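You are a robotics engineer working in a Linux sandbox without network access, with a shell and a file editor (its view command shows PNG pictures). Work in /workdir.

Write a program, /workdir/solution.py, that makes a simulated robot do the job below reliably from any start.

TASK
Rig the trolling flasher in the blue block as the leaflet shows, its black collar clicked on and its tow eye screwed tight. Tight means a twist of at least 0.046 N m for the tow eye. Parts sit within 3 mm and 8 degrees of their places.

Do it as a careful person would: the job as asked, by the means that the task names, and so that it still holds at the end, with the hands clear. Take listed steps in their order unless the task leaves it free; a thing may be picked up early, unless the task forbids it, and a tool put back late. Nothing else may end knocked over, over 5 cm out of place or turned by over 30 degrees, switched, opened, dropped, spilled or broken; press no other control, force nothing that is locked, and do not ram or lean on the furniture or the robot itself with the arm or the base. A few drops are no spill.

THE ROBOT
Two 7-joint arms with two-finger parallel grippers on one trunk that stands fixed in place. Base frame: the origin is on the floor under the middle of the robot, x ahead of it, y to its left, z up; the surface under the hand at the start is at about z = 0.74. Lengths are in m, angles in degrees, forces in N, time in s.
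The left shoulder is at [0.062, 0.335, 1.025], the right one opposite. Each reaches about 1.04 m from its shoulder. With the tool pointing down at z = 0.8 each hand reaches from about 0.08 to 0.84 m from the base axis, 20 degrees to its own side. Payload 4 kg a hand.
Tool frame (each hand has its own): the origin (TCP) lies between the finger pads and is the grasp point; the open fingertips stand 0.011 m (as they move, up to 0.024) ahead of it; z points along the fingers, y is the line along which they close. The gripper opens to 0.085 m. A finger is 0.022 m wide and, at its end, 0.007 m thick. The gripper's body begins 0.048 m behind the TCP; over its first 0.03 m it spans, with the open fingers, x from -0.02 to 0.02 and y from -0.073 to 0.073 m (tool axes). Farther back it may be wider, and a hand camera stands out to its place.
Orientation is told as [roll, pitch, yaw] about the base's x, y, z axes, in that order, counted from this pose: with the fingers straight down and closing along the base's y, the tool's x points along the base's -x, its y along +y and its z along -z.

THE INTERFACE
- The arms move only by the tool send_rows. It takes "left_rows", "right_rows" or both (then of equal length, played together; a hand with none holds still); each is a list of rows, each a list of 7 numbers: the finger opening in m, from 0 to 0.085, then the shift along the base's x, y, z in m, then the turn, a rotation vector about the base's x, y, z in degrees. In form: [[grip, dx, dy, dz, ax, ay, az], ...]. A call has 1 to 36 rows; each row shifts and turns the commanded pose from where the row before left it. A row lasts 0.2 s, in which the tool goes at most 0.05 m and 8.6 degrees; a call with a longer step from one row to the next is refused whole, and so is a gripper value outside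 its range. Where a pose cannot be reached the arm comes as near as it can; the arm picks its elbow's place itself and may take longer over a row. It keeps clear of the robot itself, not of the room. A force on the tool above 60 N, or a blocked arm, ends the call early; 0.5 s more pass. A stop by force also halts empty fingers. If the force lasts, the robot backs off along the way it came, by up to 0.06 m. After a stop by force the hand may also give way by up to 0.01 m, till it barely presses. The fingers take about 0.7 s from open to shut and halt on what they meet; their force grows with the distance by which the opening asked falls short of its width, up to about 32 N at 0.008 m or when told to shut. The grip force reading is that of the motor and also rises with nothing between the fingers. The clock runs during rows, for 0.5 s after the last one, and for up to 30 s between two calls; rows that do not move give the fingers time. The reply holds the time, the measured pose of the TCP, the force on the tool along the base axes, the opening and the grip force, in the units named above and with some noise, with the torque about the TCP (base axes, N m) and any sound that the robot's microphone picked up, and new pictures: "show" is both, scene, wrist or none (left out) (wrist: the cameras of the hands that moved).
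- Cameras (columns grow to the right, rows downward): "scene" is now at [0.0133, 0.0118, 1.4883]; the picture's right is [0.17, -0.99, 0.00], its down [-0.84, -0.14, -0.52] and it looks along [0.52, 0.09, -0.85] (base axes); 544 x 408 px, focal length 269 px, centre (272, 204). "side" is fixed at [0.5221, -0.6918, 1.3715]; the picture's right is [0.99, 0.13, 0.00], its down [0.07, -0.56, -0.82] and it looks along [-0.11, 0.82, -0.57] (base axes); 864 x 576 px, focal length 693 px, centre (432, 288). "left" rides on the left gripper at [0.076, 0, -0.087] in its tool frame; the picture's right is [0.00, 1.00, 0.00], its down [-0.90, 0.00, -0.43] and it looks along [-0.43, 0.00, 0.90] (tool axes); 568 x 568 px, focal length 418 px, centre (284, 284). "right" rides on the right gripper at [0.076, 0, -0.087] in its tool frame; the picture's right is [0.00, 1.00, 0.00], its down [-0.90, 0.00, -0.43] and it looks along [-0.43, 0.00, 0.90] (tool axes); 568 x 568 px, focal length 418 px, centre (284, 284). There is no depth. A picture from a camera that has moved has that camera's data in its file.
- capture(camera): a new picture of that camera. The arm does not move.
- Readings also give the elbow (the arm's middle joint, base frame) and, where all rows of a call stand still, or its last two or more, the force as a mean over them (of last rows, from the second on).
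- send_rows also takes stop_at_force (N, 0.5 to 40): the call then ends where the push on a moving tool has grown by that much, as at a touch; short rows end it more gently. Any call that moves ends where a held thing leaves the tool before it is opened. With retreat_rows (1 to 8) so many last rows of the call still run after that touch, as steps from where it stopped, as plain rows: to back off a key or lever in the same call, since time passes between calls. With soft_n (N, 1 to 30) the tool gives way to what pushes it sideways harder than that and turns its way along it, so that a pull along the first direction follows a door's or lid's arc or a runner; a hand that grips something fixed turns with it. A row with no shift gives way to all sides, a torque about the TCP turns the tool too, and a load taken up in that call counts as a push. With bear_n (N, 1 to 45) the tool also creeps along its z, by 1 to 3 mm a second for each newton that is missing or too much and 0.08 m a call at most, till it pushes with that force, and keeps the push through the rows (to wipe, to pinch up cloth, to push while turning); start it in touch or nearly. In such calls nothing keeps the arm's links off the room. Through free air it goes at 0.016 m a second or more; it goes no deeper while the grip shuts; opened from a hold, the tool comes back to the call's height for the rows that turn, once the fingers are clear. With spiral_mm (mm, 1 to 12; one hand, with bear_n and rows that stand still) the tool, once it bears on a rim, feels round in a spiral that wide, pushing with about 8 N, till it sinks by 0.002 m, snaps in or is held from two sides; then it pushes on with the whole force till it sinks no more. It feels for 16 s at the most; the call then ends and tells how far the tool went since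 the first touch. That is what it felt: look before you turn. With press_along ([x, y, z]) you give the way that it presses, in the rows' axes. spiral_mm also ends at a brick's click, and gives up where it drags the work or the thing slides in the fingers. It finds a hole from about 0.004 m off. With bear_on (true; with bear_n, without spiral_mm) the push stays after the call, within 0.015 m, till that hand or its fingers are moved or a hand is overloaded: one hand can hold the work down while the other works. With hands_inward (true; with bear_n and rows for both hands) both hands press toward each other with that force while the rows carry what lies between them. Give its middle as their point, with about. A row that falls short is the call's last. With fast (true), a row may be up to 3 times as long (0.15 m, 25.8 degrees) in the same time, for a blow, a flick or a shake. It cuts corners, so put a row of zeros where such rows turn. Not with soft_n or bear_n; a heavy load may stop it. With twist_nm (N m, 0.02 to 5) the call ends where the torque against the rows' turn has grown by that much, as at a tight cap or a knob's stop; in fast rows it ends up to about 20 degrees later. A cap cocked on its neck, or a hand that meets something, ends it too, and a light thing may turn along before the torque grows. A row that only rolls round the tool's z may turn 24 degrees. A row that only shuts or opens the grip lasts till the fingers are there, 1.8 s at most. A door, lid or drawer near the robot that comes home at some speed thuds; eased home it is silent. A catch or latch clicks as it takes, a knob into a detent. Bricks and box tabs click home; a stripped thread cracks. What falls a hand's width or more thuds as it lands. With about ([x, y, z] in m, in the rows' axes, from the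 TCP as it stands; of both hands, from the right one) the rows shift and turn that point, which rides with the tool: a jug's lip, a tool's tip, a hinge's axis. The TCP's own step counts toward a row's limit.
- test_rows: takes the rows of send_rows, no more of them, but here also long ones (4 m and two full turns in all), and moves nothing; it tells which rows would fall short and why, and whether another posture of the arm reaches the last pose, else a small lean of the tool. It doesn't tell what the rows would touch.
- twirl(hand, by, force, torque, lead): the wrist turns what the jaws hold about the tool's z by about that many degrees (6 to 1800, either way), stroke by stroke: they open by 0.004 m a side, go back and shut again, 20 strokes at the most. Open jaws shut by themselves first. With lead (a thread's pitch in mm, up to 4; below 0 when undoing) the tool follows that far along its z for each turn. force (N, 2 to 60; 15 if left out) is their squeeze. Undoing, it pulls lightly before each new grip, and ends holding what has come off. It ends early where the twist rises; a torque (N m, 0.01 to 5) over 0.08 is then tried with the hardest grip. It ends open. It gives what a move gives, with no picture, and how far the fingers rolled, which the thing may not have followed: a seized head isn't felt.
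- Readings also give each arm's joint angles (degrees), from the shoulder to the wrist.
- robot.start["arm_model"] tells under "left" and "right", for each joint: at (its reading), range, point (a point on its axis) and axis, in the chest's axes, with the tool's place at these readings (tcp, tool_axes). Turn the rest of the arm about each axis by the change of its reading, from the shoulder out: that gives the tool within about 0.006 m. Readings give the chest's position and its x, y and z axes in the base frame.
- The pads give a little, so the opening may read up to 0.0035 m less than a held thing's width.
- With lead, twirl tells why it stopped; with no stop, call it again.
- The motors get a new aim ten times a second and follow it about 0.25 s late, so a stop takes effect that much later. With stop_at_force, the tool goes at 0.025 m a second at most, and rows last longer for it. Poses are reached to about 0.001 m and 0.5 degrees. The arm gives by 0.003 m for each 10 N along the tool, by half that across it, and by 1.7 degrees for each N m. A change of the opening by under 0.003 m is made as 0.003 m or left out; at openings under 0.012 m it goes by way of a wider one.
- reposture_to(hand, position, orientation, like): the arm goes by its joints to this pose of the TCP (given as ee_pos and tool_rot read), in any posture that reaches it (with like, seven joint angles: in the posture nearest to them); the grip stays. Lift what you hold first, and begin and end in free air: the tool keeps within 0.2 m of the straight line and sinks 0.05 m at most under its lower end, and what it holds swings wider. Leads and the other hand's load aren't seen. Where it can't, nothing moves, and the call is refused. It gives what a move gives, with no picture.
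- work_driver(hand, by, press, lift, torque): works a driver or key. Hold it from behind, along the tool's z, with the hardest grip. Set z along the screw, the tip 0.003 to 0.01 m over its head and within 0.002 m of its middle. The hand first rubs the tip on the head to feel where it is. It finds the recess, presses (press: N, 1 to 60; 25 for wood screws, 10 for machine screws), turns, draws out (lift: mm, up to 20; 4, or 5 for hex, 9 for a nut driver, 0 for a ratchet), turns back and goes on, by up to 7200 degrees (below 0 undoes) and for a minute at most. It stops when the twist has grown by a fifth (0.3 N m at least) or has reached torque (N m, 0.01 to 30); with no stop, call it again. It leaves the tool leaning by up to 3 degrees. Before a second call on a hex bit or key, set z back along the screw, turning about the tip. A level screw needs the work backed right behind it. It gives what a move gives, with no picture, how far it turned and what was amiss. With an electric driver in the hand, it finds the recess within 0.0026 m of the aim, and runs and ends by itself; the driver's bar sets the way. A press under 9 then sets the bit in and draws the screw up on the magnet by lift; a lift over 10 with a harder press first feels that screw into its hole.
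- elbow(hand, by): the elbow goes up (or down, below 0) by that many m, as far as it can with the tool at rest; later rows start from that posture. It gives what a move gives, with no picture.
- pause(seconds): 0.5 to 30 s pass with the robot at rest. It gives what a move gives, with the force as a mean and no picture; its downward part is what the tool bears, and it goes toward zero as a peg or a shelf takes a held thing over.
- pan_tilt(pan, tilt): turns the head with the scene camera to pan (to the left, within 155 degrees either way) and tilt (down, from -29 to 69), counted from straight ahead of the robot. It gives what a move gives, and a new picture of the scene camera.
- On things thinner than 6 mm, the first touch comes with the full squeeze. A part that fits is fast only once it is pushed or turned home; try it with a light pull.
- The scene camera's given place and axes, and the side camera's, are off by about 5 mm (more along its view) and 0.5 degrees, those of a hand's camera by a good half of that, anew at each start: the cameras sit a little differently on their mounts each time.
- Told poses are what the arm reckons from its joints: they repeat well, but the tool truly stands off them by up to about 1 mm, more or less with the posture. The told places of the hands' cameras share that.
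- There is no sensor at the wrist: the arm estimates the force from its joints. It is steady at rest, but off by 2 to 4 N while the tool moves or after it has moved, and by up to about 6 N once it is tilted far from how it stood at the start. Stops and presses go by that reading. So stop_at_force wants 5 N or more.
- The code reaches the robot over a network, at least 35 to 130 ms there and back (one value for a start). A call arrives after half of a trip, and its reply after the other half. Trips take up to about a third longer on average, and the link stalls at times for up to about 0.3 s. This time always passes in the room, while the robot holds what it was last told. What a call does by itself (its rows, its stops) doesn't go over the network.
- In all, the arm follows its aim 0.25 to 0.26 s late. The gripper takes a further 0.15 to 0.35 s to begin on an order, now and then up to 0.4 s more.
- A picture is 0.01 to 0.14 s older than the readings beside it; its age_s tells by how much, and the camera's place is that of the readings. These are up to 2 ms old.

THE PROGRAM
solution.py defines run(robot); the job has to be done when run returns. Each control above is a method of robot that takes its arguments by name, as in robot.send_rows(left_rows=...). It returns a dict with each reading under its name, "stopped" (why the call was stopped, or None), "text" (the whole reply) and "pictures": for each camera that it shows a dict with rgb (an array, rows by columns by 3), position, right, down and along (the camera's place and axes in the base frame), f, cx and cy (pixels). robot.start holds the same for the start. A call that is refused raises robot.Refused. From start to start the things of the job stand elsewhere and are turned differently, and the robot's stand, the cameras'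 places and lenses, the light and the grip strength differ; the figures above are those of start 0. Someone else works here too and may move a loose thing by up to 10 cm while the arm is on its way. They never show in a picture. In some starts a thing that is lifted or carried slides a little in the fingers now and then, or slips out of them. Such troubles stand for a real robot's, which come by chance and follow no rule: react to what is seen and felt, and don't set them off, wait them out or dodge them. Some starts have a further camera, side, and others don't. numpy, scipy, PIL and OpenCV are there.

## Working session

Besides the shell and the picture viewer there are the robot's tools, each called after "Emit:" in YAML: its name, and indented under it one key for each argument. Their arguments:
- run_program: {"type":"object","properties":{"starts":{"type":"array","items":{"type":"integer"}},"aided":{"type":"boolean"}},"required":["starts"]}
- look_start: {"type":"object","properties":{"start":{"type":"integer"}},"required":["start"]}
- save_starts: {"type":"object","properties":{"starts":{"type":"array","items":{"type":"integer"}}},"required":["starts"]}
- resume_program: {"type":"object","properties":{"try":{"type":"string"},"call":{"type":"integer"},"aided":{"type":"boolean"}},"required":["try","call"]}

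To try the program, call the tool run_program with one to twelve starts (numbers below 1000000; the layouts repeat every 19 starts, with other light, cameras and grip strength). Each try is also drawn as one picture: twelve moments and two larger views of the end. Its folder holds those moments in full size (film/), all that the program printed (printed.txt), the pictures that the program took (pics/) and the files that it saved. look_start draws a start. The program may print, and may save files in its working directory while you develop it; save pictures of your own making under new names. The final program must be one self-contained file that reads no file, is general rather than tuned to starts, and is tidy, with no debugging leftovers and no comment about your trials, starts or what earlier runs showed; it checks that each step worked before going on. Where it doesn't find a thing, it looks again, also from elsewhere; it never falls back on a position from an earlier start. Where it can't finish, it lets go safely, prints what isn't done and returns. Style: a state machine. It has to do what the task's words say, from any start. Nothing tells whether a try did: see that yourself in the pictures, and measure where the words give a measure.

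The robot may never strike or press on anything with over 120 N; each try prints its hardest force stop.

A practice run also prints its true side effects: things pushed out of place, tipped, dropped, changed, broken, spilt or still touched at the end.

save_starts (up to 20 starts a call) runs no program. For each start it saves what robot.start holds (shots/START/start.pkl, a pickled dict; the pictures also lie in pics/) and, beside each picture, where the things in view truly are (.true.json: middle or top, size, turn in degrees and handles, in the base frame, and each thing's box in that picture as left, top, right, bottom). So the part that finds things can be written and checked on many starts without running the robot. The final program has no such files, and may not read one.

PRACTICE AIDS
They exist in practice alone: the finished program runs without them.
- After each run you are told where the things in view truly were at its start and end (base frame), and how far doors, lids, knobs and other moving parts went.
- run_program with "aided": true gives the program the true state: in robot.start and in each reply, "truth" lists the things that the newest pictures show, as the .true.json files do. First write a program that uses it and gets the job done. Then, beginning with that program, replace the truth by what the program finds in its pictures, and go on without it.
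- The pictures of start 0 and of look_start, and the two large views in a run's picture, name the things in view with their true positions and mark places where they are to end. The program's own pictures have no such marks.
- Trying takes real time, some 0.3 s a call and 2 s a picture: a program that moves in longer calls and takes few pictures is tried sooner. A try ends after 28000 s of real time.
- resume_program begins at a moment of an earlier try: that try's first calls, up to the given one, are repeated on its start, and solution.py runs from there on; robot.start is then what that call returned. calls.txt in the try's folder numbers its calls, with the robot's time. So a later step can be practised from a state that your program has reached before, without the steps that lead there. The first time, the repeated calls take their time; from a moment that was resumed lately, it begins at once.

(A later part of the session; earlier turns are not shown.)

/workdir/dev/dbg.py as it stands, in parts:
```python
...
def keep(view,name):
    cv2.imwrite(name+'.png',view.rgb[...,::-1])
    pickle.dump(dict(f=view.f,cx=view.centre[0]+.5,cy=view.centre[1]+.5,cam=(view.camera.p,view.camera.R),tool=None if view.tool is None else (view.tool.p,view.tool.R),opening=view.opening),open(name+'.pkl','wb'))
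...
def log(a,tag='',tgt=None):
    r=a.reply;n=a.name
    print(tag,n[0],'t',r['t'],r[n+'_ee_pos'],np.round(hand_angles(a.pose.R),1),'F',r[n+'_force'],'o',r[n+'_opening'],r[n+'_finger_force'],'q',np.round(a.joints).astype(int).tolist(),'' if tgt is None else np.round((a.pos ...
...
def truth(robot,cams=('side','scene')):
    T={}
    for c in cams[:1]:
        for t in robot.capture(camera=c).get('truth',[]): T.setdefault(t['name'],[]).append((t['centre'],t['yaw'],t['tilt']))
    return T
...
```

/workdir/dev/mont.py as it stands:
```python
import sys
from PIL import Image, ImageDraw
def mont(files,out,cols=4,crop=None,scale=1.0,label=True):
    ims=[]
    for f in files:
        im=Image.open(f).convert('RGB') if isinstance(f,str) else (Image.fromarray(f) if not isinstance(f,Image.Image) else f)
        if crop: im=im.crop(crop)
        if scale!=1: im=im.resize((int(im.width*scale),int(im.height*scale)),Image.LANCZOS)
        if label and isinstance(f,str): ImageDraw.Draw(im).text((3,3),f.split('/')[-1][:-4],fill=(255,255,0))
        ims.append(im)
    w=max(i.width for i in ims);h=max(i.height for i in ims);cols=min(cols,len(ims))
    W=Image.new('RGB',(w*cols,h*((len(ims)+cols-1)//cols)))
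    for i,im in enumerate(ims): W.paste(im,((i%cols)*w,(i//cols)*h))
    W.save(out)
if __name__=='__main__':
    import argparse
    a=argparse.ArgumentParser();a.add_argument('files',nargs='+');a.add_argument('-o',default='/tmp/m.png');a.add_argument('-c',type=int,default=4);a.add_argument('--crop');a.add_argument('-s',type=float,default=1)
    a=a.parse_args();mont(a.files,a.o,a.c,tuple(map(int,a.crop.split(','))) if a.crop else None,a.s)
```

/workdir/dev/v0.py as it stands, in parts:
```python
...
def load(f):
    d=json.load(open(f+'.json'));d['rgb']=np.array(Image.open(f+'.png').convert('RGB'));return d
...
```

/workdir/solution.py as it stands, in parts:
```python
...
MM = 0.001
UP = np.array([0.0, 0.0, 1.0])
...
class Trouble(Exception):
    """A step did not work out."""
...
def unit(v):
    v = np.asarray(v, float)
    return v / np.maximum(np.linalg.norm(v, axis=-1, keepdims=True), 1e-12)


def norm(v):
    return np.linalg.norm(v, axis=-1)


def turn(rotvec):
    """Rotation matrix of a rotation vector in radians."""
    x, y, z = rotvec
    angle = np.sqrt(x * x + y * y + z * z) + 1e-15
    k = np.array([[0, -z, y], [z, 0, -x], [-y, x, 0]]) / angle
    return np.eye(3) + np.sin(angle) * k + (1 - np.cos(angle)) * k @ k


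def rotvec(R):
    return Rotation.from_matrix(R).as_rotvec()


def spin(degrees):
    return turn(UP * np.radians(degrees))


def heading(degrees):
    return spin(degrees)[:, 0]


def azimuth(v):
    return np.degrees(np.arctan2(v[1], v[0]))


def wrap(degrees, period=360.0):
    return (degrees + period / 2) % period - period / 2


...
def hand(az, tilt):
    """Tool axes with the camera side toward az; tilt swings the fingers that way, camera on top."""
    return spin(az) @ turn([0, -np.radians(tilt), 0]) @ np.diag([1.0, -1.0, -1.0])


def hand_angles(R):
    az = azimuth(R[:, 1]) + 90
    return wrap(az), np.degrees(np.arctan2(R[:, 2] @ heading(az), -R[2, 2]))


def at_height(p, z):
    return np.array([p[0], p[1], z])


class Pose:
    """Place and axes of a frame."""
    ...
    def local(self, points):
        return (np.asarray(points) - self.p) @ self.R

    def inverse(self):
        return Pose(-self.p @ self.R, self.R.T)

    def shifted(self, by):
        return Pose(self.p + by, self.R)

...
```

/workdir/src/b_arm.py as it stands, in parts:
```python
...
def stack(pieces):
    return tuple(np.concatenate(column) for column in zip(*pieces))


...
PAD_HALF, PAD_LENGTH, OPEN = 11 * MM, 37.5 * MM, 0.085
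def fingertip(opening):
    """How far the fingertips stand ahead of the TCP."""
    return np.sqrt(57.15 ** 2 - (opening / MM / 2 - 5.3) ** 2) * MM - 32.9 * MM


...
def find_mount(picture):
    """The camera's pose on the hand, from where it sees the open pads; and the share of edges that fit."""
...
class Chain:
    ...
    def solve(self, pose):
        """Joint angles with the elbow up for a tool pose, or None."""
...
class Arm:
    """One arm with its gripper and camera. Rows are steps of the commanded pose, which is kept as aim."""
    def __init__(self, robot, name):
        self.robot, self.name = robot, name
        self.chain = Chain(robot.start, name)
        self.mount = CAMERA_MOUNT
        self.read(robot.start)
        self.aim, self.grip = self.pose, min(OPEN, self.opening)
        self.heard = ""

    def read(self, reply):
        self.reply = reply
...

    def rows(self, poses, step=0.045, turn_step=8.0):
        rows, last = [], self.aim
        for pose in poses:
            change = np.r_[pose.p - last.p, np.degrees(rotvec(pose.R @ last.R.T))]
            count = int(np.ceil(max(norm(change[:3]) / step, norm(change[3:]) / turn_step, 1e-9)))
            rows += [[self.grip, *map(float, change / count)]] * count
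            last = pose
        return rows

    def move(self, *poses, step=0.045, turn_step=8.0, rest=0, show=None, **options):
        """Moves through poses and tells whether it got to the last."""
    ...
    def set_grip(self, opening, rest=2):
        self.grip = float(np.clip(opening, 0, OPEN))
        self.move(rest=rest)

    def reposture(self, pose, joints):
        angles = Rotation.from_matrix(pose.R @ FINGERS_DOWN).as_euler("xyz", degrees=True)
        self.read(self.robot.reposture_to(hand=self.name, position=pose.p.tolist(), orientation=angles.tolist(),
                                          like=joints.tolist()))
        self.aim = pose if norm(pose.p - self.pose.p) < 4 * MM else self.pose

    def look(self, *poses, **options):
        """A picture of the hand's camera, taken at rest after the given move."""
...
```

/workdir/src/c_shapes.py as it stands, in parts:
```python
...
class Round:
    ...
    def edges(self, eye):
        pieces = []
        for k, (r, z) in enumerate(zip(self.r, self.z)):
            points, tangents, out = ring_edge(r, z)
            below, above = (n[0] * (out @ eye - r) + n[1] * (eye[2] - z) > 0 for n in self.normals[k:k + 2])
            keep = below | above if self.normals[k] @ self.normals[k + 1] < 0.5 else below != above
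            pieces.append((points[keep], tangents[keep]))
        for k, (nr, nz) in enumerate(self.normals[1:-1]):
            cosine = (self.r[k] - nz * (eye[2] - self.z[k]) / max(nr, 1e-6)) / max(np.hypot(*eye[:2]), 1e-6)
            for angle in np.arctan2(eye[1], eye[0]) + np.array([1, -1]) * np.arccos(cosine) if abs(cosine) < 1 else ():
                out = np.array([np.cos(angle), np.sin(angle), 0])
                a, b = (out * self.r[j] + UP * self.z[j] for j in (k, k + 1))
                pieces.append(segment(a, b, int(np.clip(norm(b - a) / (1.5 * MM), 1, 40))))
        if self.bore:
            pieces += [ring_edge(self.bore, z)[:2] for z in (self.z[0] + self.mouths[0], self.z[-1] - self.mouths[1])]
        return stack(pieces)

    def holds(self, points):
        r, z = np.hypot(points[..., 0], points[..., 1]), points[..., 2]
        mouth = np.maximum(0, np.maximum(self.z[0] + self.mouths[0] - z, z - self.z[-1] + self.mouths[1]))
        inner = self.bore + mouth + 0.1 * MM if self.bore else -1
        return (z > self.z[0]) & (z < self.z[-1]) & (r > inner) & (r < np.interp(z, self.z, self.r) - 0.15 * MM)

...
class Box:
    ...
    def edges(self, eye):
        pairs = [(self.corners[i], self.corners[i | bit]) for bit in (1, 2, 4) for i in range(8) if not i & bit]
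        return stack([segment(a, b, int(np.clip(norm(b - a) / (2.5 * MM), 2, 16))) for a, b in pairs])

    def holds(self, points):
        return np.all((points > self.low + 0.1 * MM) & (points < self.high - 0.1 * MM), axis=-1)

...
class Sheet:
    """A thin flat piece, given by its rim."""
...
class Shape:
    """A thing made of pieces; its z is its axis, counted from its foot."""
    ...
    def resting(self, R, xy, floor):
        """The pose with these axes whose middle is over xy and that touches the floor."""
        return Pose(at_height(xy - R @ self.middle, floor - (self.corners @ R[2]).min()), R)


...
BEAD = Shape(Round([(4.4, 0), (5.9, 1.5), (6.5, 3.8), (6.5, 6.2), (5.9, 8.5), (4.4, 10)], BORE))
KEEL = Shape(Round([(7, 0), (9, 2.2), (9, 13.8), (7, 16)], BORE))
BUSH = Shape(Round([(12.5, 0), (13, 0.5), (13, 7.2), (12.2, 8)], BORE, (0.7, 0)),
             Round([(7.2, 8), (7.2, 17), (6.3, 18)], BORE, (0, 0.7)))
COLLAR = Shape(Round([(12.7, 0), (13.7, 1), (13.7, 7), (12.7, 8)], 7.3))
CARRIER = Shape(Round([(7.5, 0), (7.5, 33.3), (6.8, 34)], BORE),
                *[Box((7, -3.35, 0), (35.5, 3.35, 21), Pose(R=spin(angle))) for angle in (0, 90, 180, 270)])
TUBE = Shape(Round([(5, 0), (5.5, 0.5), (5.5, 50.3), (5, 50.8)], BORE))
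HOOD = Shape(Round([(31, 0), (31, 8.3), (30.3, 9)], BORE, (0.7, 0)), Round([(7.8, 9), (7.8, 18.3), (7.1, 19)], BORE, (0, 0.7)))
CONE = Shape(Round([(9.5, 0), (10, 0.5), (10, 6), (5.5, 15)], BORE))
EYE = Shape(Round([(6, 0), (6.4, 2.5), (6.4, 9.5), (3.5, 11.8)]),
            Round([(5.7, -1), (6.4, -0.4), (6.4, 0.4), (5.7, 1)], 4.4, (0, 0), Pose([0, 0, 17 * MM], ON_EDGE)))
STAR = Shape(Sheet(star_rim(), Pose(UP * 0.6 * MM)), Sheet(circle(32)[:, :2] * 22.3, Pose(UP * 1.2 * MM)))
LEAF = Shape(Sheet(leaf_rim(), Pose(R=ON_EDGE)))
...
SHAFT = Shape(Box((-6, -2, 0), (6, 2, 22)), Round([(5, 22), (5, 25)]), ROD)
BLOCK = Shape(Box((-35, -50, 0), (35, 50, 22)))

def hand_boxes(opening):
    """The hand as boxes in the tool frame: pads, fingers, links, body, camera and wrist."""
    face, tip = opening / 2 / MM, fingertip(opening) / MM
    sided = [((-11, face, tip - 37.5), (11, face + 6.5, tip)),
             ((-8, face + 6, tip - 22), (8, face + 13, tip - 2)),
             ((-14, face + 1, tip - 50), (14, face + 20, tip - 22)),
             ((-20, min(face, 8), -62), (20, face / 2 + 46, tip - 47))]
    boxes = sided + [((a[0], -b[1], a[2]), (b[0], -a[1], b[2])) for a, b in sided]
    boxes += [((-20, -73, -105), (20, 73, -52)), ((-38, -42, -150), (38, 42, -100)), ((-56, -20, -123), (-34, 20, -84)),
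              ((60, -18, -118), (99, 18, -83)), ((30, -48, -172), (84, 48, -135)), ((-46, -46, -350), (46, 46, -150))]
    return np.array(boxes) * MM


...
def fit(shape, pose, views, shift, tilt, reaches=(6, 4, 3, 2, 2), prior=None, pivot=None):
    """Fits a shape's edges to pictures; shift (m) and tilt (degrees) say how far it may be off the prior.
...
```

View /tmp/m.png

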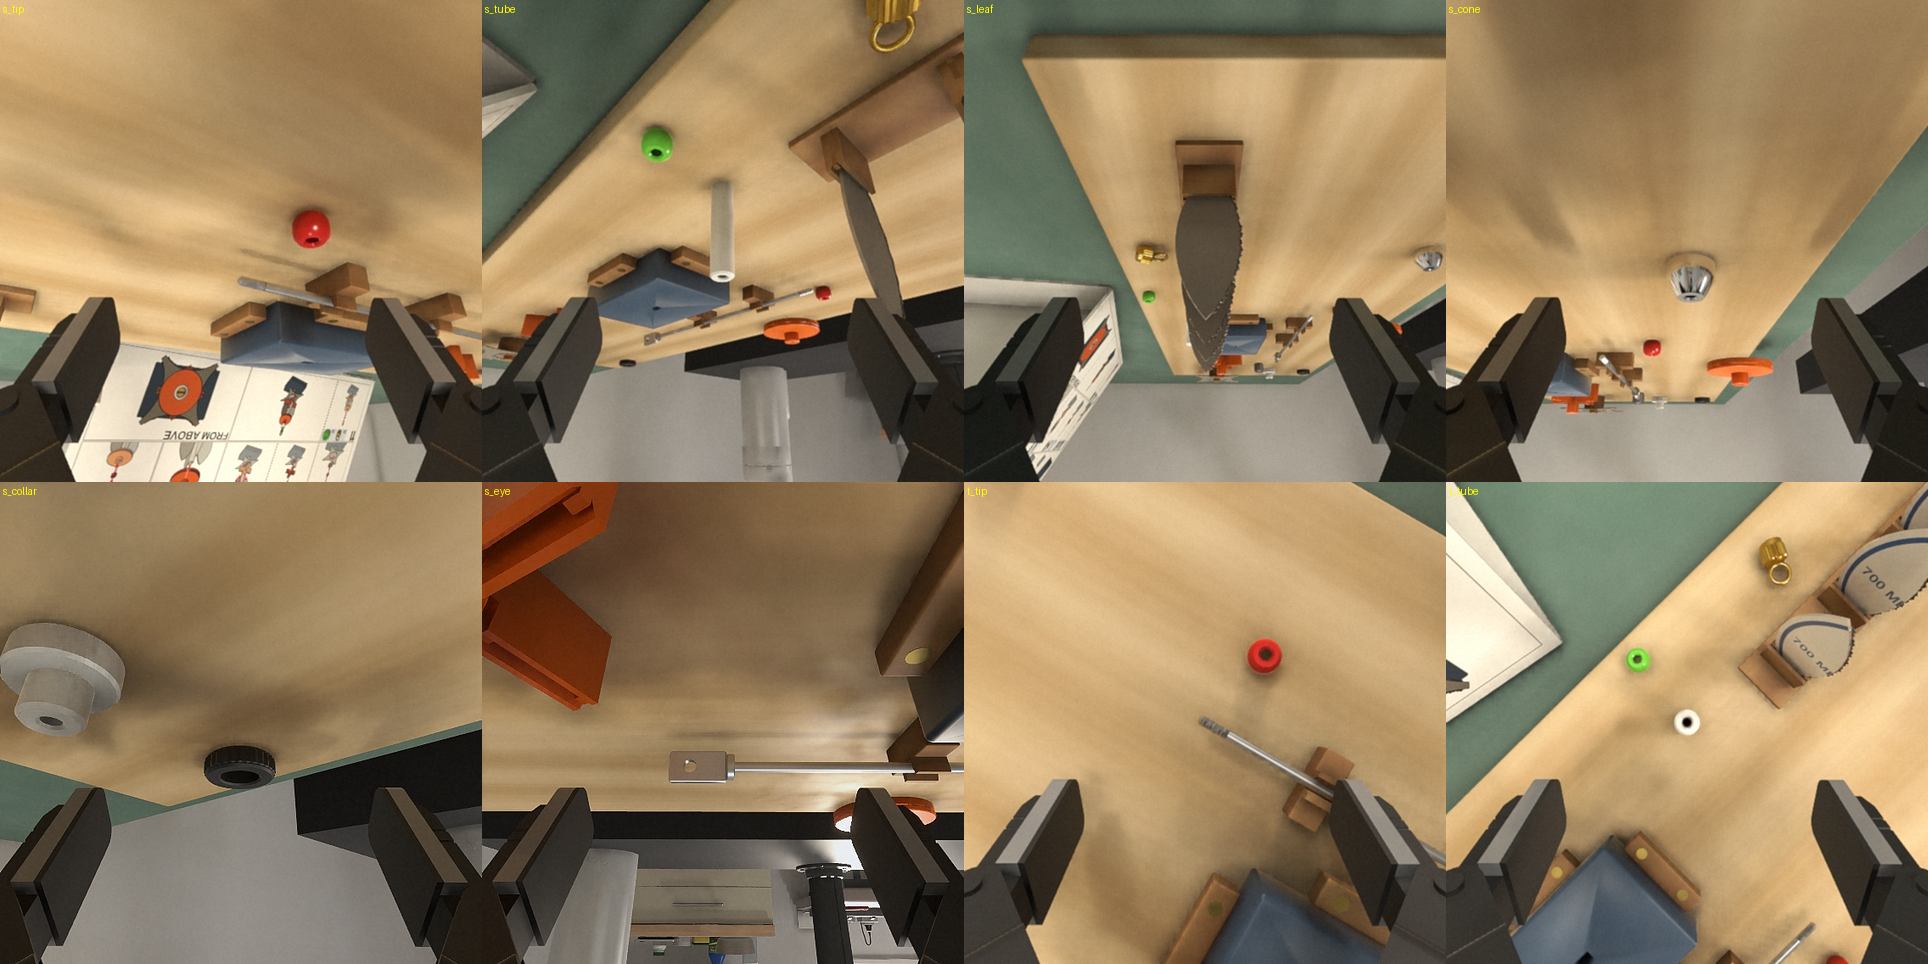

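```bash
cd /workdir && python3 - <<'E'
import re
s=open('src/c_shapes.py').read()
s=s.replace("""              ((60, -18, -118), (99, 18, -83)), ((30, -48, -172), (84, 48, -135)), ((-46, -46, -350), (46, 46, -150))]""",
"""              ((60, -18, -118), (99, 18, -83)), ((30, -48, -172), (84, 48, -135)), ((-46, -46, -260), (46, 46, -150)),
              ((-75, -75, -385), (75, 75, -260))]""")
s=s.replace("keep = below | above if self.normals[k] @ self.normals[k + 1] < 0.5 else below != above",
            "keep = below | above if self.normals[k] @ self.normals[k + 1] < 0.5 else below != above")
s=s.replace("BLOCK = Shape(Box((-35, -50, 0), (35, 50, 22)))","""BLOCK = Shape(Box((-50, -35, 0), (50, 35, 22)))
SLOT = Shape(Sheet([(-6.8, -2.8), (6.8, -2.8), (6.8, 2.8), (-6.8, 2.8)]))""")
open('src/c_shapes.py','w').write(s)
E
cat > src/d_world.py <<'E'


# ---------------------------------------------------------------- the kit and the bench

TABLE_Z, BOARD_Z = 0.74, 0.758
THREAD_TILT = 52


class Kind:
    """A sort of part. It is gripped where it is width wide, at height hold; the pads reach dip below that."""

    def __init__(self, name, shape, colour, width, hold, dip, rise=None, spins=range(0, 360, 15), tilt=THREAD_TILT):
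        self.name, self.shape, self.colour, self.spins, self.tilt = name, shape, colour, spins, tilt
        self.width, self.hold, self.dip = width * MM, hold * MM, dip * MM
        self.rise = shape.height if rise is None else rise * MM


KINDS = {kind.name: kind for kind in [
    Kind("block", BLOCK, "blue", 70, 11, 0),
    Kind("shaft", SHAFT, "grey", 3.3, 46, 11, spins=(0, 180), tilt=58),
    Kind("keel weight", KEEL, "grey", 18, 8, 7),
    Kind("green bead", BEAD, "green", 13, 5, 4.3),
    Kind("red bead", BEAD, "red", 13, 5, 4.3),
    Kind("star bush", BUSH, "white", 26, 4.5, 3.7, rise=8),
    Kind("disc star", STAR, "grey", 61, 0.6, 6, spins=(0, 90, 180, 270)),
    Kind("collar", COLLAR, "black", 27.4, 4.5, 3.3, rise=8.8),
    Kind("leaf carrier", CARRIER, "orange", 15, 28, 6),
    Kind("core tube", TUBE, "white", 11, 12, 9),
    Kind("leaf", LEAF, "grey", 1.2, 70, 8, rise=0, spins=(0,), tilt=-12),
    Kind("leaf hood", HOOD, "orange", 15.6, 14.5, 4.6, rise=13),
    Kind("nose cone", CONE, "grey", 20, 3.6, 2.9),
    Kind("tow eye", EYE, "brass", 12.8, 7, 4, tilt=0)]}


class Thing:
    def __init__(self, kind, pose):
        self.kind, self.shape, self.pose = kind, kind.shape, pose
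        self.rigged = False

    @property
    def middle(self):
        return self.pose(self.shape.middle)

    @property
    def cloud(self):
        return self.pose(self.shape.cloud)


def box_gaps(boxes, points):
    """Least distance from points to boxes; below zero inside."""
    if not len(points):
        return 1.0
    q = np.maximum(boxes[:, None, 0] - points, points - boxes[:, None, 1])
    return (norm(np.maximum(q, 0)) + np.minimum(q.max(2), 0)).min()


def box_corners(boxes):
    choice = np.array([[i & 1, i & 2, i & 4] for i in range(8)]) > 0
    return np.where(choice, boxes[:, None, 1], boxes[:, None, 0]).reshape(-1, 3)


class Bench:
    """The board on the table, with the things on them and what holds these."""

    def __init__(self, board, half):
        self.board, self.half = board, np.array(half)
        self.things, self.fixtures = [], []
        self.rim = board(Sheet(np.array([[-1, -1], [1, -1], [1, 1], [-1, 1]]) * self.half / MM).edges(None)[0])

    def inset(self, points):
        """How far inside the board's edge points lie."""
        return (self.half - abs(self.board.local(points)[..., :2])).min(-1)

    def floor(self, points):
        return np.where(self.inset(points) > 0, BOARD_Z, TABLE_Z)

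    def cloud(self, *but):
        return np.concatenate([thing.cloud for thing in self.things if thing not in but] + self.fixtures)

    def room(self, tool, boxes, cloud):
        """The gap between a hand and the nearest point of a cloud, up to 50 mm."""
        corners = tool(box_corners(boxes))
        near = np.all((cloud > corners.min(0) - 0.05) & (cloud < corners.max(0) + 0.05), axis=1)
        return min(0.05, box_gaps(boxes, tool.local(cloud[near])))

    def headroom(self, tool, boxes):
        """The gap between a hand and the board or table."""
        corners = tool(box_corners(boxes))
        return min((corners[:, 2] - self.floor(corners)).min(), self.room(tool, boxes, self.rim))


def pinch_point(width, dip, tilt):
    """The point between the pads that the lowest corner of a tilted hand passes by dip."""
    sine, cosine = abs(np.sin(np.radians(tilt))), np.cos(np.radians(tilt))
    x = max(0.0, PAD_HALF - dip / (sine + cosine)) * np.clip(abs(tilt) / 25, 0, 1)
    back = (dip - (PAD_HALF - x) * sine) / cosine
    return np.array([-np.sign(tilt) * x, 0, fingertip(width) - back])


def pinching(point, R, pinch):
    """The tool pose with axes R that has its pinch point at point."""
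    return Pose(point - R @ pinch, R)


def blend(a, b, share):
    return Pose(a.p + share * (b.p - a.p), turn(share * rotvec(b.R @ a.R.T)) @ a.R)


def bridge(arm, start, goal, height):
    """Poses that go up to a height, over and down; the wrist turns the way that keeps it off its stop."""
    ends = [Pose(at_height(pose.p, max(height, pose.p[2])), pose.R) for pose in (start, goal)]
    angles, rests = [], []
    for pose in ends:
        az, tilt = hand_angles(pose.R)
        outward = azimuth(pose.p - 0.31 * pose.axis - arm.chain.shoulder)
        angles.append(np.array([outward + wrap(az - outward), tilt]))
        rests.append(rotvec(hand(az, tilt).T @ pose.R))
    count = int(abs(angles[1] - angles[0]).max() / 24) + 1
    over = [Pose(ends[0].p + share * (ends[1].p - ends[0].p),
                 hand(*(angles[0] + share * (angles[1] - angles[0]))) @ turn(rests[0] + share * (rests[1] - rests[0])))
            for share in np.linspace(0, 1, count + 1)]
    return [start] + over + [goal]


def spread(poses, step=0.012):
    """Poses at small steps along a path."""
    dense = []
    for a, b in zip(poses, poses[1:]):
        count = int(max(norm(b.p - a.p), 0.12 * norm(rotvec(b.R @ a.R.T))) / step) + 1
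        dense += [blend(a, b, k / count) for k in range(count)]
    return dense + [poses[-1]]
E
cat > src/e_motion.py <<'E'


# ---------------------------------------------------------------- moving about

class Mover:
    """Takes the hands from place to place, clear of what is on the bench."""

    HIGH = 1.09

    def __init__(self, robot):
        self.robot = robot
        self.arms = [Arm(robot, "right"), Arm(robot, "left")]
        self.bench = None

    def hull(self, arm, opening=None):
        """Boxes round a hand and what it holds."""
        boxes = hand_boxes(max(arm.grip, arm.opening) if opening is None else opening)
        if arm.load:
            corners = arm.held(arm.load.shape.corners)
            if arm.load.shape is SHAFT:
                line = arm.held(UP * np.linspace(0, SHAFT.height, 24)[:, None])
                return np.concatenate([boxes, np.stack([line - 6 * MM, line + 6 * MM], 1)])
            return np.concatenate([boxes, [[corners.min(0), corners.max(0)]]])
        return boxes

    def falls_short(self, arm, poses):
        rows = arm.rows(poses, step=1.0, turn_step=90.0)
        return any("fall short" in key for key in self.robot.test_rows(**{arm.name + "_rows": rows[:36]}))

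    def routes(self, arm, goal):
        """Paths to a goal that touch nothing, the lowest first."""
        start, boxes, cloud = arm.aim, self.hull(arm), self.bench.cloud(arm.load)
        lowest = max(start.p[2], goal.p[2])
        for height in np.arange(lowest, max(lowest, self.HIGH + 0.06) + 0.01, 0.04):
            path = bridge(arm, start, goal, height)
            over = spread(path[1:-1])
            margin = min(0.02, 0.003 + norm(goal.p - start.p) / 4)
            if all(min(self.bench.room(pose, boxes, cloud), self.bench.headroom(pose, boxes)) > margin for pose in over):
                yield path[1:]

    def travel(self, arm, goal, then=()):
        """Brings a hand to a goal, in a posture from which it can go on through the poses of then."""
        self.make_way(arm)
        for attempt in range(3):
            for path, _ in zip(self.routes(arm, goal), range(3)):
                if not self.falls_short(arm, [*path, *then]):
                    if arm.move(*path) and arm.elbow_up():
                        return
                    break
            self.unwind(arm, goal, attempt)
        raise Trouble("the %s arm finds no way" % arm.name)

    def unwind(self, arm, goal, attempt):
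        """Goes by the joints, high over the bench, into the plain posture for a goal."""
        height = self.HIGH + (0.06 if arm.load and arm.load.shape in (LEAF, SHAFT) else 0.0)
        if arm.aim.p[2] < height - 0.01:
            clear = Pose(at_height(arm.aim.p, min(height, 1.04)), arm.aim.R)
            arm.move(clear, self.drawn_in(arm, clear, height))
        high = self.drawn_in(arm, goal, height)
        if attempt:
            self.repose(arm, self.parking(arm, height))
        self.repose(arm, high)

    def repose(self, arm, pose):
        joints = arm.chain.solve(pose)
        try:
            if joints is not None:
                arm.reposture(pose, joints)
        except self.robot.Refused:
            pass

    def drawn_in(self, arm, pose, height):
        """A pose raised to a height, and drawn toward the shoulder till it is within reach."""
        pose = Pose(at_height(pose.p, max(height, pose.p[2])), pose.R)
        while norm(pose.p - 0.31 * pose.axis - arm.chain.shoulder) > 0.70:
            pose = pose.shifted(0.01 * unit((arm.chain.shoulder - pose.p + 0.31 * pose.axis) * [1, 1, 0]))
        return pose

    def parking(self, arm, height=None):
        side = np.sign(arm.chain.shoulder[1])
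        return Pose(at_height(arm.chain.shoulder + [0.30, 0.20 * side, 0], height or self.HIGH), hand(15 * side, 10))

    def make_way(self, arm):
        """Parks the other hand."""
        for other in self.arms:
            if other is not arm and not other.parked:
                other.parked = arm.parked = True
                self.travel(other, self.parking(other))
                other.parked = True
        arm.parked = False
E
python3 - <<'E'
s=open('/workdir/src/b_arm.py').read()
s=s.replace('''        self.heard = ""

    def read''','''        self.heard, self.parked = "", False
        self.load, self.held = None, None

    def read''')
s=s.replace('''    def rows(self, poses''','''    def elbow_up(self):
        return self.reply[self.name + "_elbow"][2] > self.chain.shoulder[2] + 0.08

    def rows(self, poses''')
open('/workdir/src/b_arm.py','w').write(s)
E
cat > dev/fake.py <<'E'

def fake_bench(N):
    import json
    T={}
    for c in ('side','scene','left','right'):
        f='/workdir/shots/%d/pics/000_%s.true.json'%(N,c)
        if os.path.exists(f):
            for t in json.load(open(f))['things']: T[(t['name'],tuple(t['centre']))]=t
    T=list(T.values())
    S=np.array([t['centre'] for t in T if t['name']=='flasher shaft'][0]);S[2]=BOARD_Z
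    b=Bench(Pose(S+[0.03,0.006,0]),[0.155,0.36])
    names={'green rig bead':'green bead','red rig bead':'red bead','rotor leaf':'leaf','flasher shaft':'shaft'}
    for t in T:
        k=KINDS[names.get(t['name'],t['name'])];R=spin(t['yaw'])
        if k.name=='shaft': R=np.array([[0,0,1],[-1,0,0],[0,-1,0.]]).T
        elif t['tilt']>5: R=R@turn([np.radians(t['tilt']),0,0])
        b.things.append(Thing(k,Pose(np.array(t['centre'])-R@k.shape.middle,R)))
    b.things.append(Thing(KINDS['block'],Pose(S+[0.076,-0.014,0],spin(90))))
    if N==0:
        b.things.append(Thing(KINDS['collar'],Pose([0.361,0.366,0.758])))
        R=spin(155)@turn([0,np.pi/2,0])@spin(90)
        b.things.append(Thing(KINDS['tow eye'],EYE.resting(R,np.array([0.603,-0.163,0]),BOARD_Z)))
    for y in (0.021,-0.049): b.fixtures.append(S+[0,y,0]+Box((-12,-7,0),(12,7,20)).cloud())
    b.fixtures.append(S+[0.111,0,0]+Box((-16,-350,0),(16,-183,22)).cloud())
    return b
E
cat > dev/e6.py <<'E'

def run(robot):
    m=Mover(robot);m.bench=b=fake_bench(0)
    for a in m.arms: a.mount,q=find_mount(robot.start['pictures'][a.name])
    a=m.arms[0]
    get=lambda n:[t for t in b.things if t.kind.name==n][0]
    block,shaft=get('block'),get('shaft')
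    top=block.pose(UP*0.022)
    views=[]
    for az,tilt,back in ((90,58,0.07),(90,25,0.05),(45,0,0.03)):
        R=hand(az,tilt);p=pinching(top,R,np.array([0,0,0.02])).shifted(UP*back)
        m.travel(a,p);views.append(a.look());keep(views[-1],'block%d'%len(views));log(a,'block',p)
    pose,share=fit(BLOCK,block.pose,views,0.006,[0.2,0.2,3],reaches=(12,8,5,3,2,2));print('block',pose.p,pose.yaw,share)
    sp,share=fit(SLOT,pose@Pose(UP*0.022),views,0.002,[0.2,0.2,1]);print('slot',sp.p,sp.yaw,share)
    k=shaft.kind
    R=shaft.pose.R@hand(0,k.tilt);print(hand_angles(R),hand_angles(shaft.pose.R@hand(180,k.tilt)))
    R=hand(-90,-32);pin=pinch_point(k.width,k.dip,-32)
    hold=shaft.pose(UP*k.hold)
    views=[]
    for RR,up in ((hand(0,0),0.05),(hand(-45,25),0.04),(R,0.03)):
        p=pinching(hold,RR,pin).shifted(UP*up)
        m.travel(a,p);views.append(a.look());keep(views[-1],'shaft%d'%len(views));log(a,'shaft',p)
    shaft.pose,share=fit(SHAFT,shaft.pose,views,0.003,[1,3,1],pivot=UP*k.hold);print('shaft',shaft.pose.p,shaft.pose.R,share)
    g=pinching(shaft.pose(UP*k.hold),R,pin)
    a.grip=0.02;a.move(g.shifted(UP*0.02),rest=2);a.move(g,step=0.008,rest=2);log(a,'at',g);keep(a.look(),'shaft_at')
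    a.set_grip(0,4);log(a,'shut')
    a.load,a.held=shaft,g.inverse()@shaft.pose
    keep(a.look(g.shifted(UP*0.05),step=0.015),'shaft_held');log(a,'lift')
    target=Pose(sp.p,spin(sp.yaw))
    cands=[Pose(sp.p,spin(sp.yaw+d))@a.held.inverse() for d in (0,180)]
    t=max(cands,key=lambda c:np.sin(np.radians(hand_angles(c.R)[0])))
    print(hand_angles(t.R))
    m.travel(a,t.shifted(UP*0.03),[t.shifted(UP*-0.02)]);log(a,'over')
    keep(a.look(t.shifted(UP*0.004),step=0.008),'shaft_over');log(a,'over')
    for i in range(9):
        ok=a.move(t.shifted(UP*(0.001-0.003*i)),step=0.001,stop_at_force=8,rest=2);log(a,'down %d'%i,t)
        if not ok: break
    a.set_grip(0.02,4);log(a,'open')
    p=a.aim
    keep(a.look(p.shifted(-0.04*heading(90)+0.02*UP),step=0.01),'shaft_in')
    tip=sp.p+UP*0.205
    a.grip=0.03
    for i,(az,tilt,ahead,up) in enumerate(((45,52,0.04,0.015),(45,52,0.07,0.015),(45,52,0.0,0.02),(45,52,0.025,0.03),(0,52,0.05,0.015))):
        R=hand(az,tilt);p=pinching(tip-ahead*heading(az)+UP*up,R,pinch_point(0.013,0.004,52))
        shaft.pose=Pose(sp.p-UP*0.018,spin(sp.yaw));a.load=None
        m.travel(a,p);keep(a.look(),'tip%d'%i);log(a,'tip',p)
    print(truth(robot))
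E
cat src/*.py dev/dbg.py dev/fake.py dev/e6.py > solution.py; python3 -c "
exec(open('/workdir/solution.py').read()); b=fake_bench(0); print(len(b.cloud()), [(t.kind.name,len(t.cloud)) for t in b.things])
print(pinch_point(.013,.0043,52),pinch_point(.0033,.011,-32),pinch_point(.0012,.008,-12))"
```

```text
3583 [('keel weight', 78), ('green bead', 38), ('star bush', 128), ('disc star', 152), ('red bead', 38), ('leaf carrier', 407), ('core tube', 118), ('leaf', 64), ('leaf', 64), ('leaf', 64), ('leaf', 64), ('leaf hood', 361), ('red bead', 38), ('nose cone', 81), ('green bead', 38), ('shaft', 261), ('block', 642), ('collar', 86), ('tow eye', 59)]
[-0.0079  0.      0.0212] [0.003  0.     0.0162] [0.002  0.     0.0178]
```

Emit:
run_program:
  starts: [0]
  aided: true

```text
start 0: the program ran to its end; ended at 75 s after 50 calls; force stops 0; side effects: none; picture: runs/008_start0/film.png
truly, at the start (base frame, m): keel weight middle [0.462, 0.298, 0.766], turned -41.0 degrees; green rig bead middle [0.575, 0.446, 0.746], turned -15.0 degrees; star bush middle [0.433, 0.359, 0.767], turned -77.0 degrees; disc star middle [0.54, 0.35, 0.779], turned -90.0 degrees; red rig bead middle [0.397, 0.446, 0.746], turned -178.0 degrees; leaf carrier middle [0.536, 0.213, 0.775], turned -64.0 degrees; core tube middle [0.575, -0.065, 0.783], turned -90.0 degrees; rotor leaf middle [0.561, -0.125, 0.804], turned 0.0 degrees; rotor leaf middle [0.561, -0.17, 0.804], turned 0.0 degrees; rotor leaf middle [0.561, -0.215, 0.804], turned 0.0 degrees; rotor leaf middle [0.561, -0.26, 0.804], turned 0.0 degrees; leaf hood middle [0.34, 0.059, 0.767], turned -125.0 degrees; red rig bead middle [0.416, -0.028, 0.763], turned 78.0 degrees; nose cone middle [0.39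, -0.16, 0.766], turned -90.0 degrees; green rig bead middle [0.619, -0.07, 0.763], turned 88.0 degrees; flasher shaft middle [0.45, 0.074, 0.772], turned 0.0 degrees
truly, at the end (base frame, m): keel weight middle [0.462, 0.298, 0.766], turned -41.0 degrees; green rig bead middle [0.575, 0.446, 0.746], turned -15.0 degrees; star bush middle [0.433, 0.359, 0.767], turned -77.0 degrees; disc star middle [0.54, 0.35, 0.779], turned -90.0 degrees; red rig bead middle [0.397, 0.446, 0.746], turned -178.0 degrees; leaf carrier middle [0.536, 0.213, 0.775], turned -64.0 degrees; core tube middle [0.575, -0.065, 0.783], turned -90.0 degrees; rotor leaf middle [0.561, -0.125, 0.804], turned 0.0 degrees; rotor leaf middle [0.561, -0.17, 0.804], turned 0.0 degrees; rotor leaf middle [0.561, -0.215, 0.804], turned 0.0 degrees; rotor leaf middle [0.561, -0.26, 0.804], turned 0.0 degrees; leaf hood middle [0.34, 0.059, 0.767], turned -125.0 degrees; red rig bead middle [0.416, -0.028, 0.763], turned 78.0 degrees; nose cone middle [0.39, -0.16, 0.766], turned -90.0 degrees; green rig bead middle [0.619, -0.07, 0.763], turned 88.0 degrees; flasher shaft middle [0.527, 0.06, 0.873], turned 90.0 degrees
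 0.0433, 0.8341] [87.9 57.6] F [2.2, -1.4, 7.8] o 0.004 27.9 q [-21, 73, -61, 101, -1, 14, 86] [-1.37 -1.03 -1.01]  right joints allow a turn about the tool's z of: [320.0, -150.0]
down 2 r t 53.6 [0.5229, 0.0432, 0.8341] [88.  57.8] F [1.7, -2.2, 13.3] o 0.004 28.4 q [-21, 73, -62, 101, -1, 14, 86] [-1.27 -1.13 -1.01]  right joints allow a turn about the tool's z of: [320.0, -150.0]
down 3 r t 55.2 [0.523, 0.0431, 0.834] [88.  58.1] F [1.0, -3.5, 18.8] o 0.004 27.9 q [-21, 74, -62, 101, -1, 14, 86] [-1.17 -1.23 -1.11]  right joints allow a turn about the tool's z of: [320.0, -150.0]
open r t 57.6 [0.523, 0.043, 0.8339] [88. 58.] F [2.6, -0.1, 3.3] o 0.02 0.0 q [-21, 74, -62, 101, -1, 14, 86]   right joints allow a turn about the tool's z of: [320.0, -150.0]
tip r t 63.6 [0.4875, 0.023, 1.0231] [44.9 51.9] F [2.1, 1.1, 3.4] o 0.03 0.0 q [-2, 18, -45, 122, -40, -8, 51] [-0.57  0.1   0.56]  right joints allow a turn about the tool's z of: [280.0, -230.0]
tip r t 65.9 [0.4663, 0.0017, 1.0225] [44.9 52. ] F [2.3, 0.5, 2.3] o 0.03 0.1 q [-12, 16, -54, 126, -35, -10, 47] [-0.56  0.02 -0.04]  right joints allow a turn about the tool's z of: [280.0, -220.0]
tip r t 68.4 [0.516, 0.0514, 1.0276] [44.9 52. ] F [1.1, 1.7, 3.1] o 0.03 0.1 q [11, 20, -32, 115, -43, -5, 53] [-0.35  0.22  0.06]  right joints allow a turn about the tool's z of: [280.0, -240.0]
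tip r t 70.8 [0.4983, 0.0333, 1.0379] [44.9 52. ] F [3.2, 1.9, 1.5] o 0.03 0.1 q [6, 16, -36, 118, -42, -4, 52] [-0.38 -0.2   0.36]  right joints allow a turn about the tool's z of: [280.0, -240.0]
tip r t 74.5 [0.4622, 0.0593, 1.023] [-0.2 51.9] F [1.8, 1.0, 3.1] o 0.03 0.0 q [57, 26, -15, 103, -108, -58, 65] [-0.69 -0.25  0.46]  right joints allow a turn about the tool's z of: [270.0, -110.0]
{'keel weight': [([0.462, 0.298, 0.766], -41.0, 0)], 'green rig bead': [([0.575, 0.446, 0.746], -15.0, 90), ([0.619, -0.07, 0.763], 88.0, 0)], 'star bush': [([0.433, 0.359, 0.767], -77.0, 0)], 'disc star': [([0.54, 0.35, 0.779], -90.0, 0)], 'red rig bead': [([0.397, 0.446, 0.746], -178.0, 90), ([0.416, -0.028, 0.763], 78.0, 0)], 'leaf carrier': [([0.536, 0.213, 0.775], -64.0, 0)], 'core tube': [([0.575, -0.065, 0.783], -90.0, 0)], 'rotor leaf': [([0.561, -0.125, 0.804], 0.0, 1), ([0.561, -0.17, 0.804], 0.0, 1), ([0.561, -0.215, 0.804], 0.0, 1), ([0.561, -0.26, 0.804], 0.0, 1)], 'leaf hood': [([0.34, 0.059, 0.767], -125.0, 0)], 'nose cone': [([0.39, -0.16, 0.766], -90.0, 0)], 'flasher shaft': [([0.527, 0.06, 0.873], 90.0, 1)]}
```

```bash
cd /workdir/runs/008_start0 && cut -c1-190 printed.txt | head -24; python3 ../../dev/mont.py block{1,2,3}.png shaft{1,2,3}.png shaft_{at,held,over,in}.png tip{0,1,2,3,4}.png -c 5 -s 0.7
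```

```text
block r t 11.5 [0.526, 0.0427, 0.8604] [90.2 58.1] F [2.3, -1.4, 3.7] o 0.0852 0.0 q [13, 50, 0, 100, -83, 56, 144] [ 0.   -0.34 -0.2 ]  right joints allow a turn about the tool's z of: [320
block r t 14.9 [0.5251, 0.0515, 0.8482] [90.1 24.9] F [1.0, -0.8, 3.6] o 0.0852 0.0 q [39, 44, 18, 87, -49, 49, 96] [-0.9  -0.05  0.07]  right joints allow a turn about the tool's z of: [280
block r t 18.6 [0.5255, 0.06, 0.8297] [45.2  0.1] F [0.3, -0.3, 2.5] o 0.0852 0.1 q [59, 56, 43, 68, -38, 69, 29] [-0.5  0.  -0.3]  right joints allow a turn about the tool's z of: [220.0, -
block [0.5247 0.0595 0.7582] 90.00971343446943 0.7597057970714272
slot [0.5247 0.0595 0.7829] 90.18104554666137 0.6706812863579537
(np.float64(90.0), np.float64(148.0)) (np.float64(-90.0), np.float64(-32.000000000000036))
shaft r t 22.0 [0.4462, 0.1398, 0.8379] [0.2 0.1] F [-0.1, 0.7, 1.5] o 0.0852 0.0 q [73, 59, 52, 67, -45, 74, -23] [-0.78  0.3  -0.25]  right joints allow a turn about the tool's z of: [160.
shaft r t 25.7 [0.4421, 0.1462, 0.8251] [-44.8  25.1] F [-0.1, 0.4, 2.2] o 0.0852 0.0 q [88, 72, 71, 60, -40, 78, -81] [-1.14 -0.06 -0.26]  right joints allow a turn about the tool's z of: [
shaft r t 30.3 [0.4496, 0.1328, 0.8172] [-90.  -31.9] F [1.8, -0.5, 2.4] o 0.0852 0.1 q [69, 55, 54, 98, -89, 65, -66] [-0.4 -0.7 -0.1]  right joints allow a turn about the tool's z of: [110
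shaft [0.4494 0.1851 0.772 ] [[-0.0402 -0.9992  0.002 ]
 [ 0.011  -0.0025 -0.9999]
 [ 0.9991 -0.0401  0.0111]] 0.6269105354613617
at r t 33.7 [0.4484, 0.1327, 0.787] [-90.  -31.9] F [0.4, 0.0, 2.3] o 0.02 0.0 q [68, 58, 52, 99, -92, 63, -62] [-1.04 -0.38 -0.82]  right joints allow a turn about the tool's z of: [110.0, 
shut r t 36.5 [0.4493, 0.133, 0.7871] [-89.9 -31.9] F [1.3, -0.1, 2.5] o 0.004 28.0 q [68, 58, 52, 99, -92, 63, -62]   right joints allow a turn about the tool's z of: [110.0, -240.0]
lift r t 38.4 [0.4488, 0.133, 0.8375] [-90. -32.] F [2.1, -0.8, 2.1] o 0.004 28.0 q [70, 53, 55, 98, -87, 65, -68]   right joints allow a turn about the tool's z of: [100.0, -240.0]
(np.float64(87.87928360396336), np.float64(57.366383812741304))
over r t 46.4 [0.5225, 0.0435, 0.8653] [87.9 57.5] F [3.3, 0.0, 1.8] o 0.004 27.9 q [-21, 69, -62, 101, -3, 16, 84]   right joints allow a turn about the tool's z of: [320.0, -150.0]
over r t 48.2 [0.5227, 0.0435, 0.8388] [87.9 57.5] F [4.0, -0.5, 2.7] o 0.004 28.6 q [-21, 72, -61, 101, -2, 14, 86]   right joints allow a turn about the tool's z of: [320.0, -150.0]
down 0 r t 50.0 [0.5225, 0.0435, 0.8357] [87.9 57.5] F [3.2, -0.9, 3.2] o 0.004 27.9 q [-21, 72, -61, 101, -1, 14, 86] [-1.67 -0.83  0.59]  right joints allow a turn about the tool's z of: [
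down 1 r t 51.8 [0.5228, 0.0433, 0.8341] [87.9 57.6] F [2.2, -1.4, 7.8] o 0.004 27.9 q [-21, 73, -61, 101, -1, 14, 86] [-1.37 -1.03 -1.01]  right joints allow a turn about the tool's z of: [
down 2 r t 53.6 [0.5229, 0.0432, 0.8341] [88.  57.8] F [1.7, -2.2, 13.3] o 0.004 28.4 q [-21, 73, -62, 101, -1, 14, 86] [-1.27 -1.13 -1.01]  right joints allow a turn about the tool's z of: 
down 3 r t 55.2 [0.523, 0.0431, 0.834] [88.  58.1] F [1.0, -3.5, 18.8] o 0.004 27.9 q [-21, 74, -62, 101, -1, 14, 86] [-1.17 -1.23 -1.11]  right joints allow a turn about the tool's z of: [3
open r t 57.6 [0.523, 0.043, 0.8339] [88. 58.] F [2.6, -0.1, 3.3] o 0.02 0.0 q [-21, 74, -62, 101, -1, 14, 86]   right joints allow a turn about the tool's z of: [320.0, -150.0]
tip r t 63.6 [0.4875, 0.023, 1.0231] [44.9 51.9] F [2.1, 1.1, 3.4] o 0.03 0.0 q [-2, 18, -45, 122, -40, -8, 51] [-0.57  0.1   0.56]  right joints allow a turn about the tool's z of: [280.0, 
```

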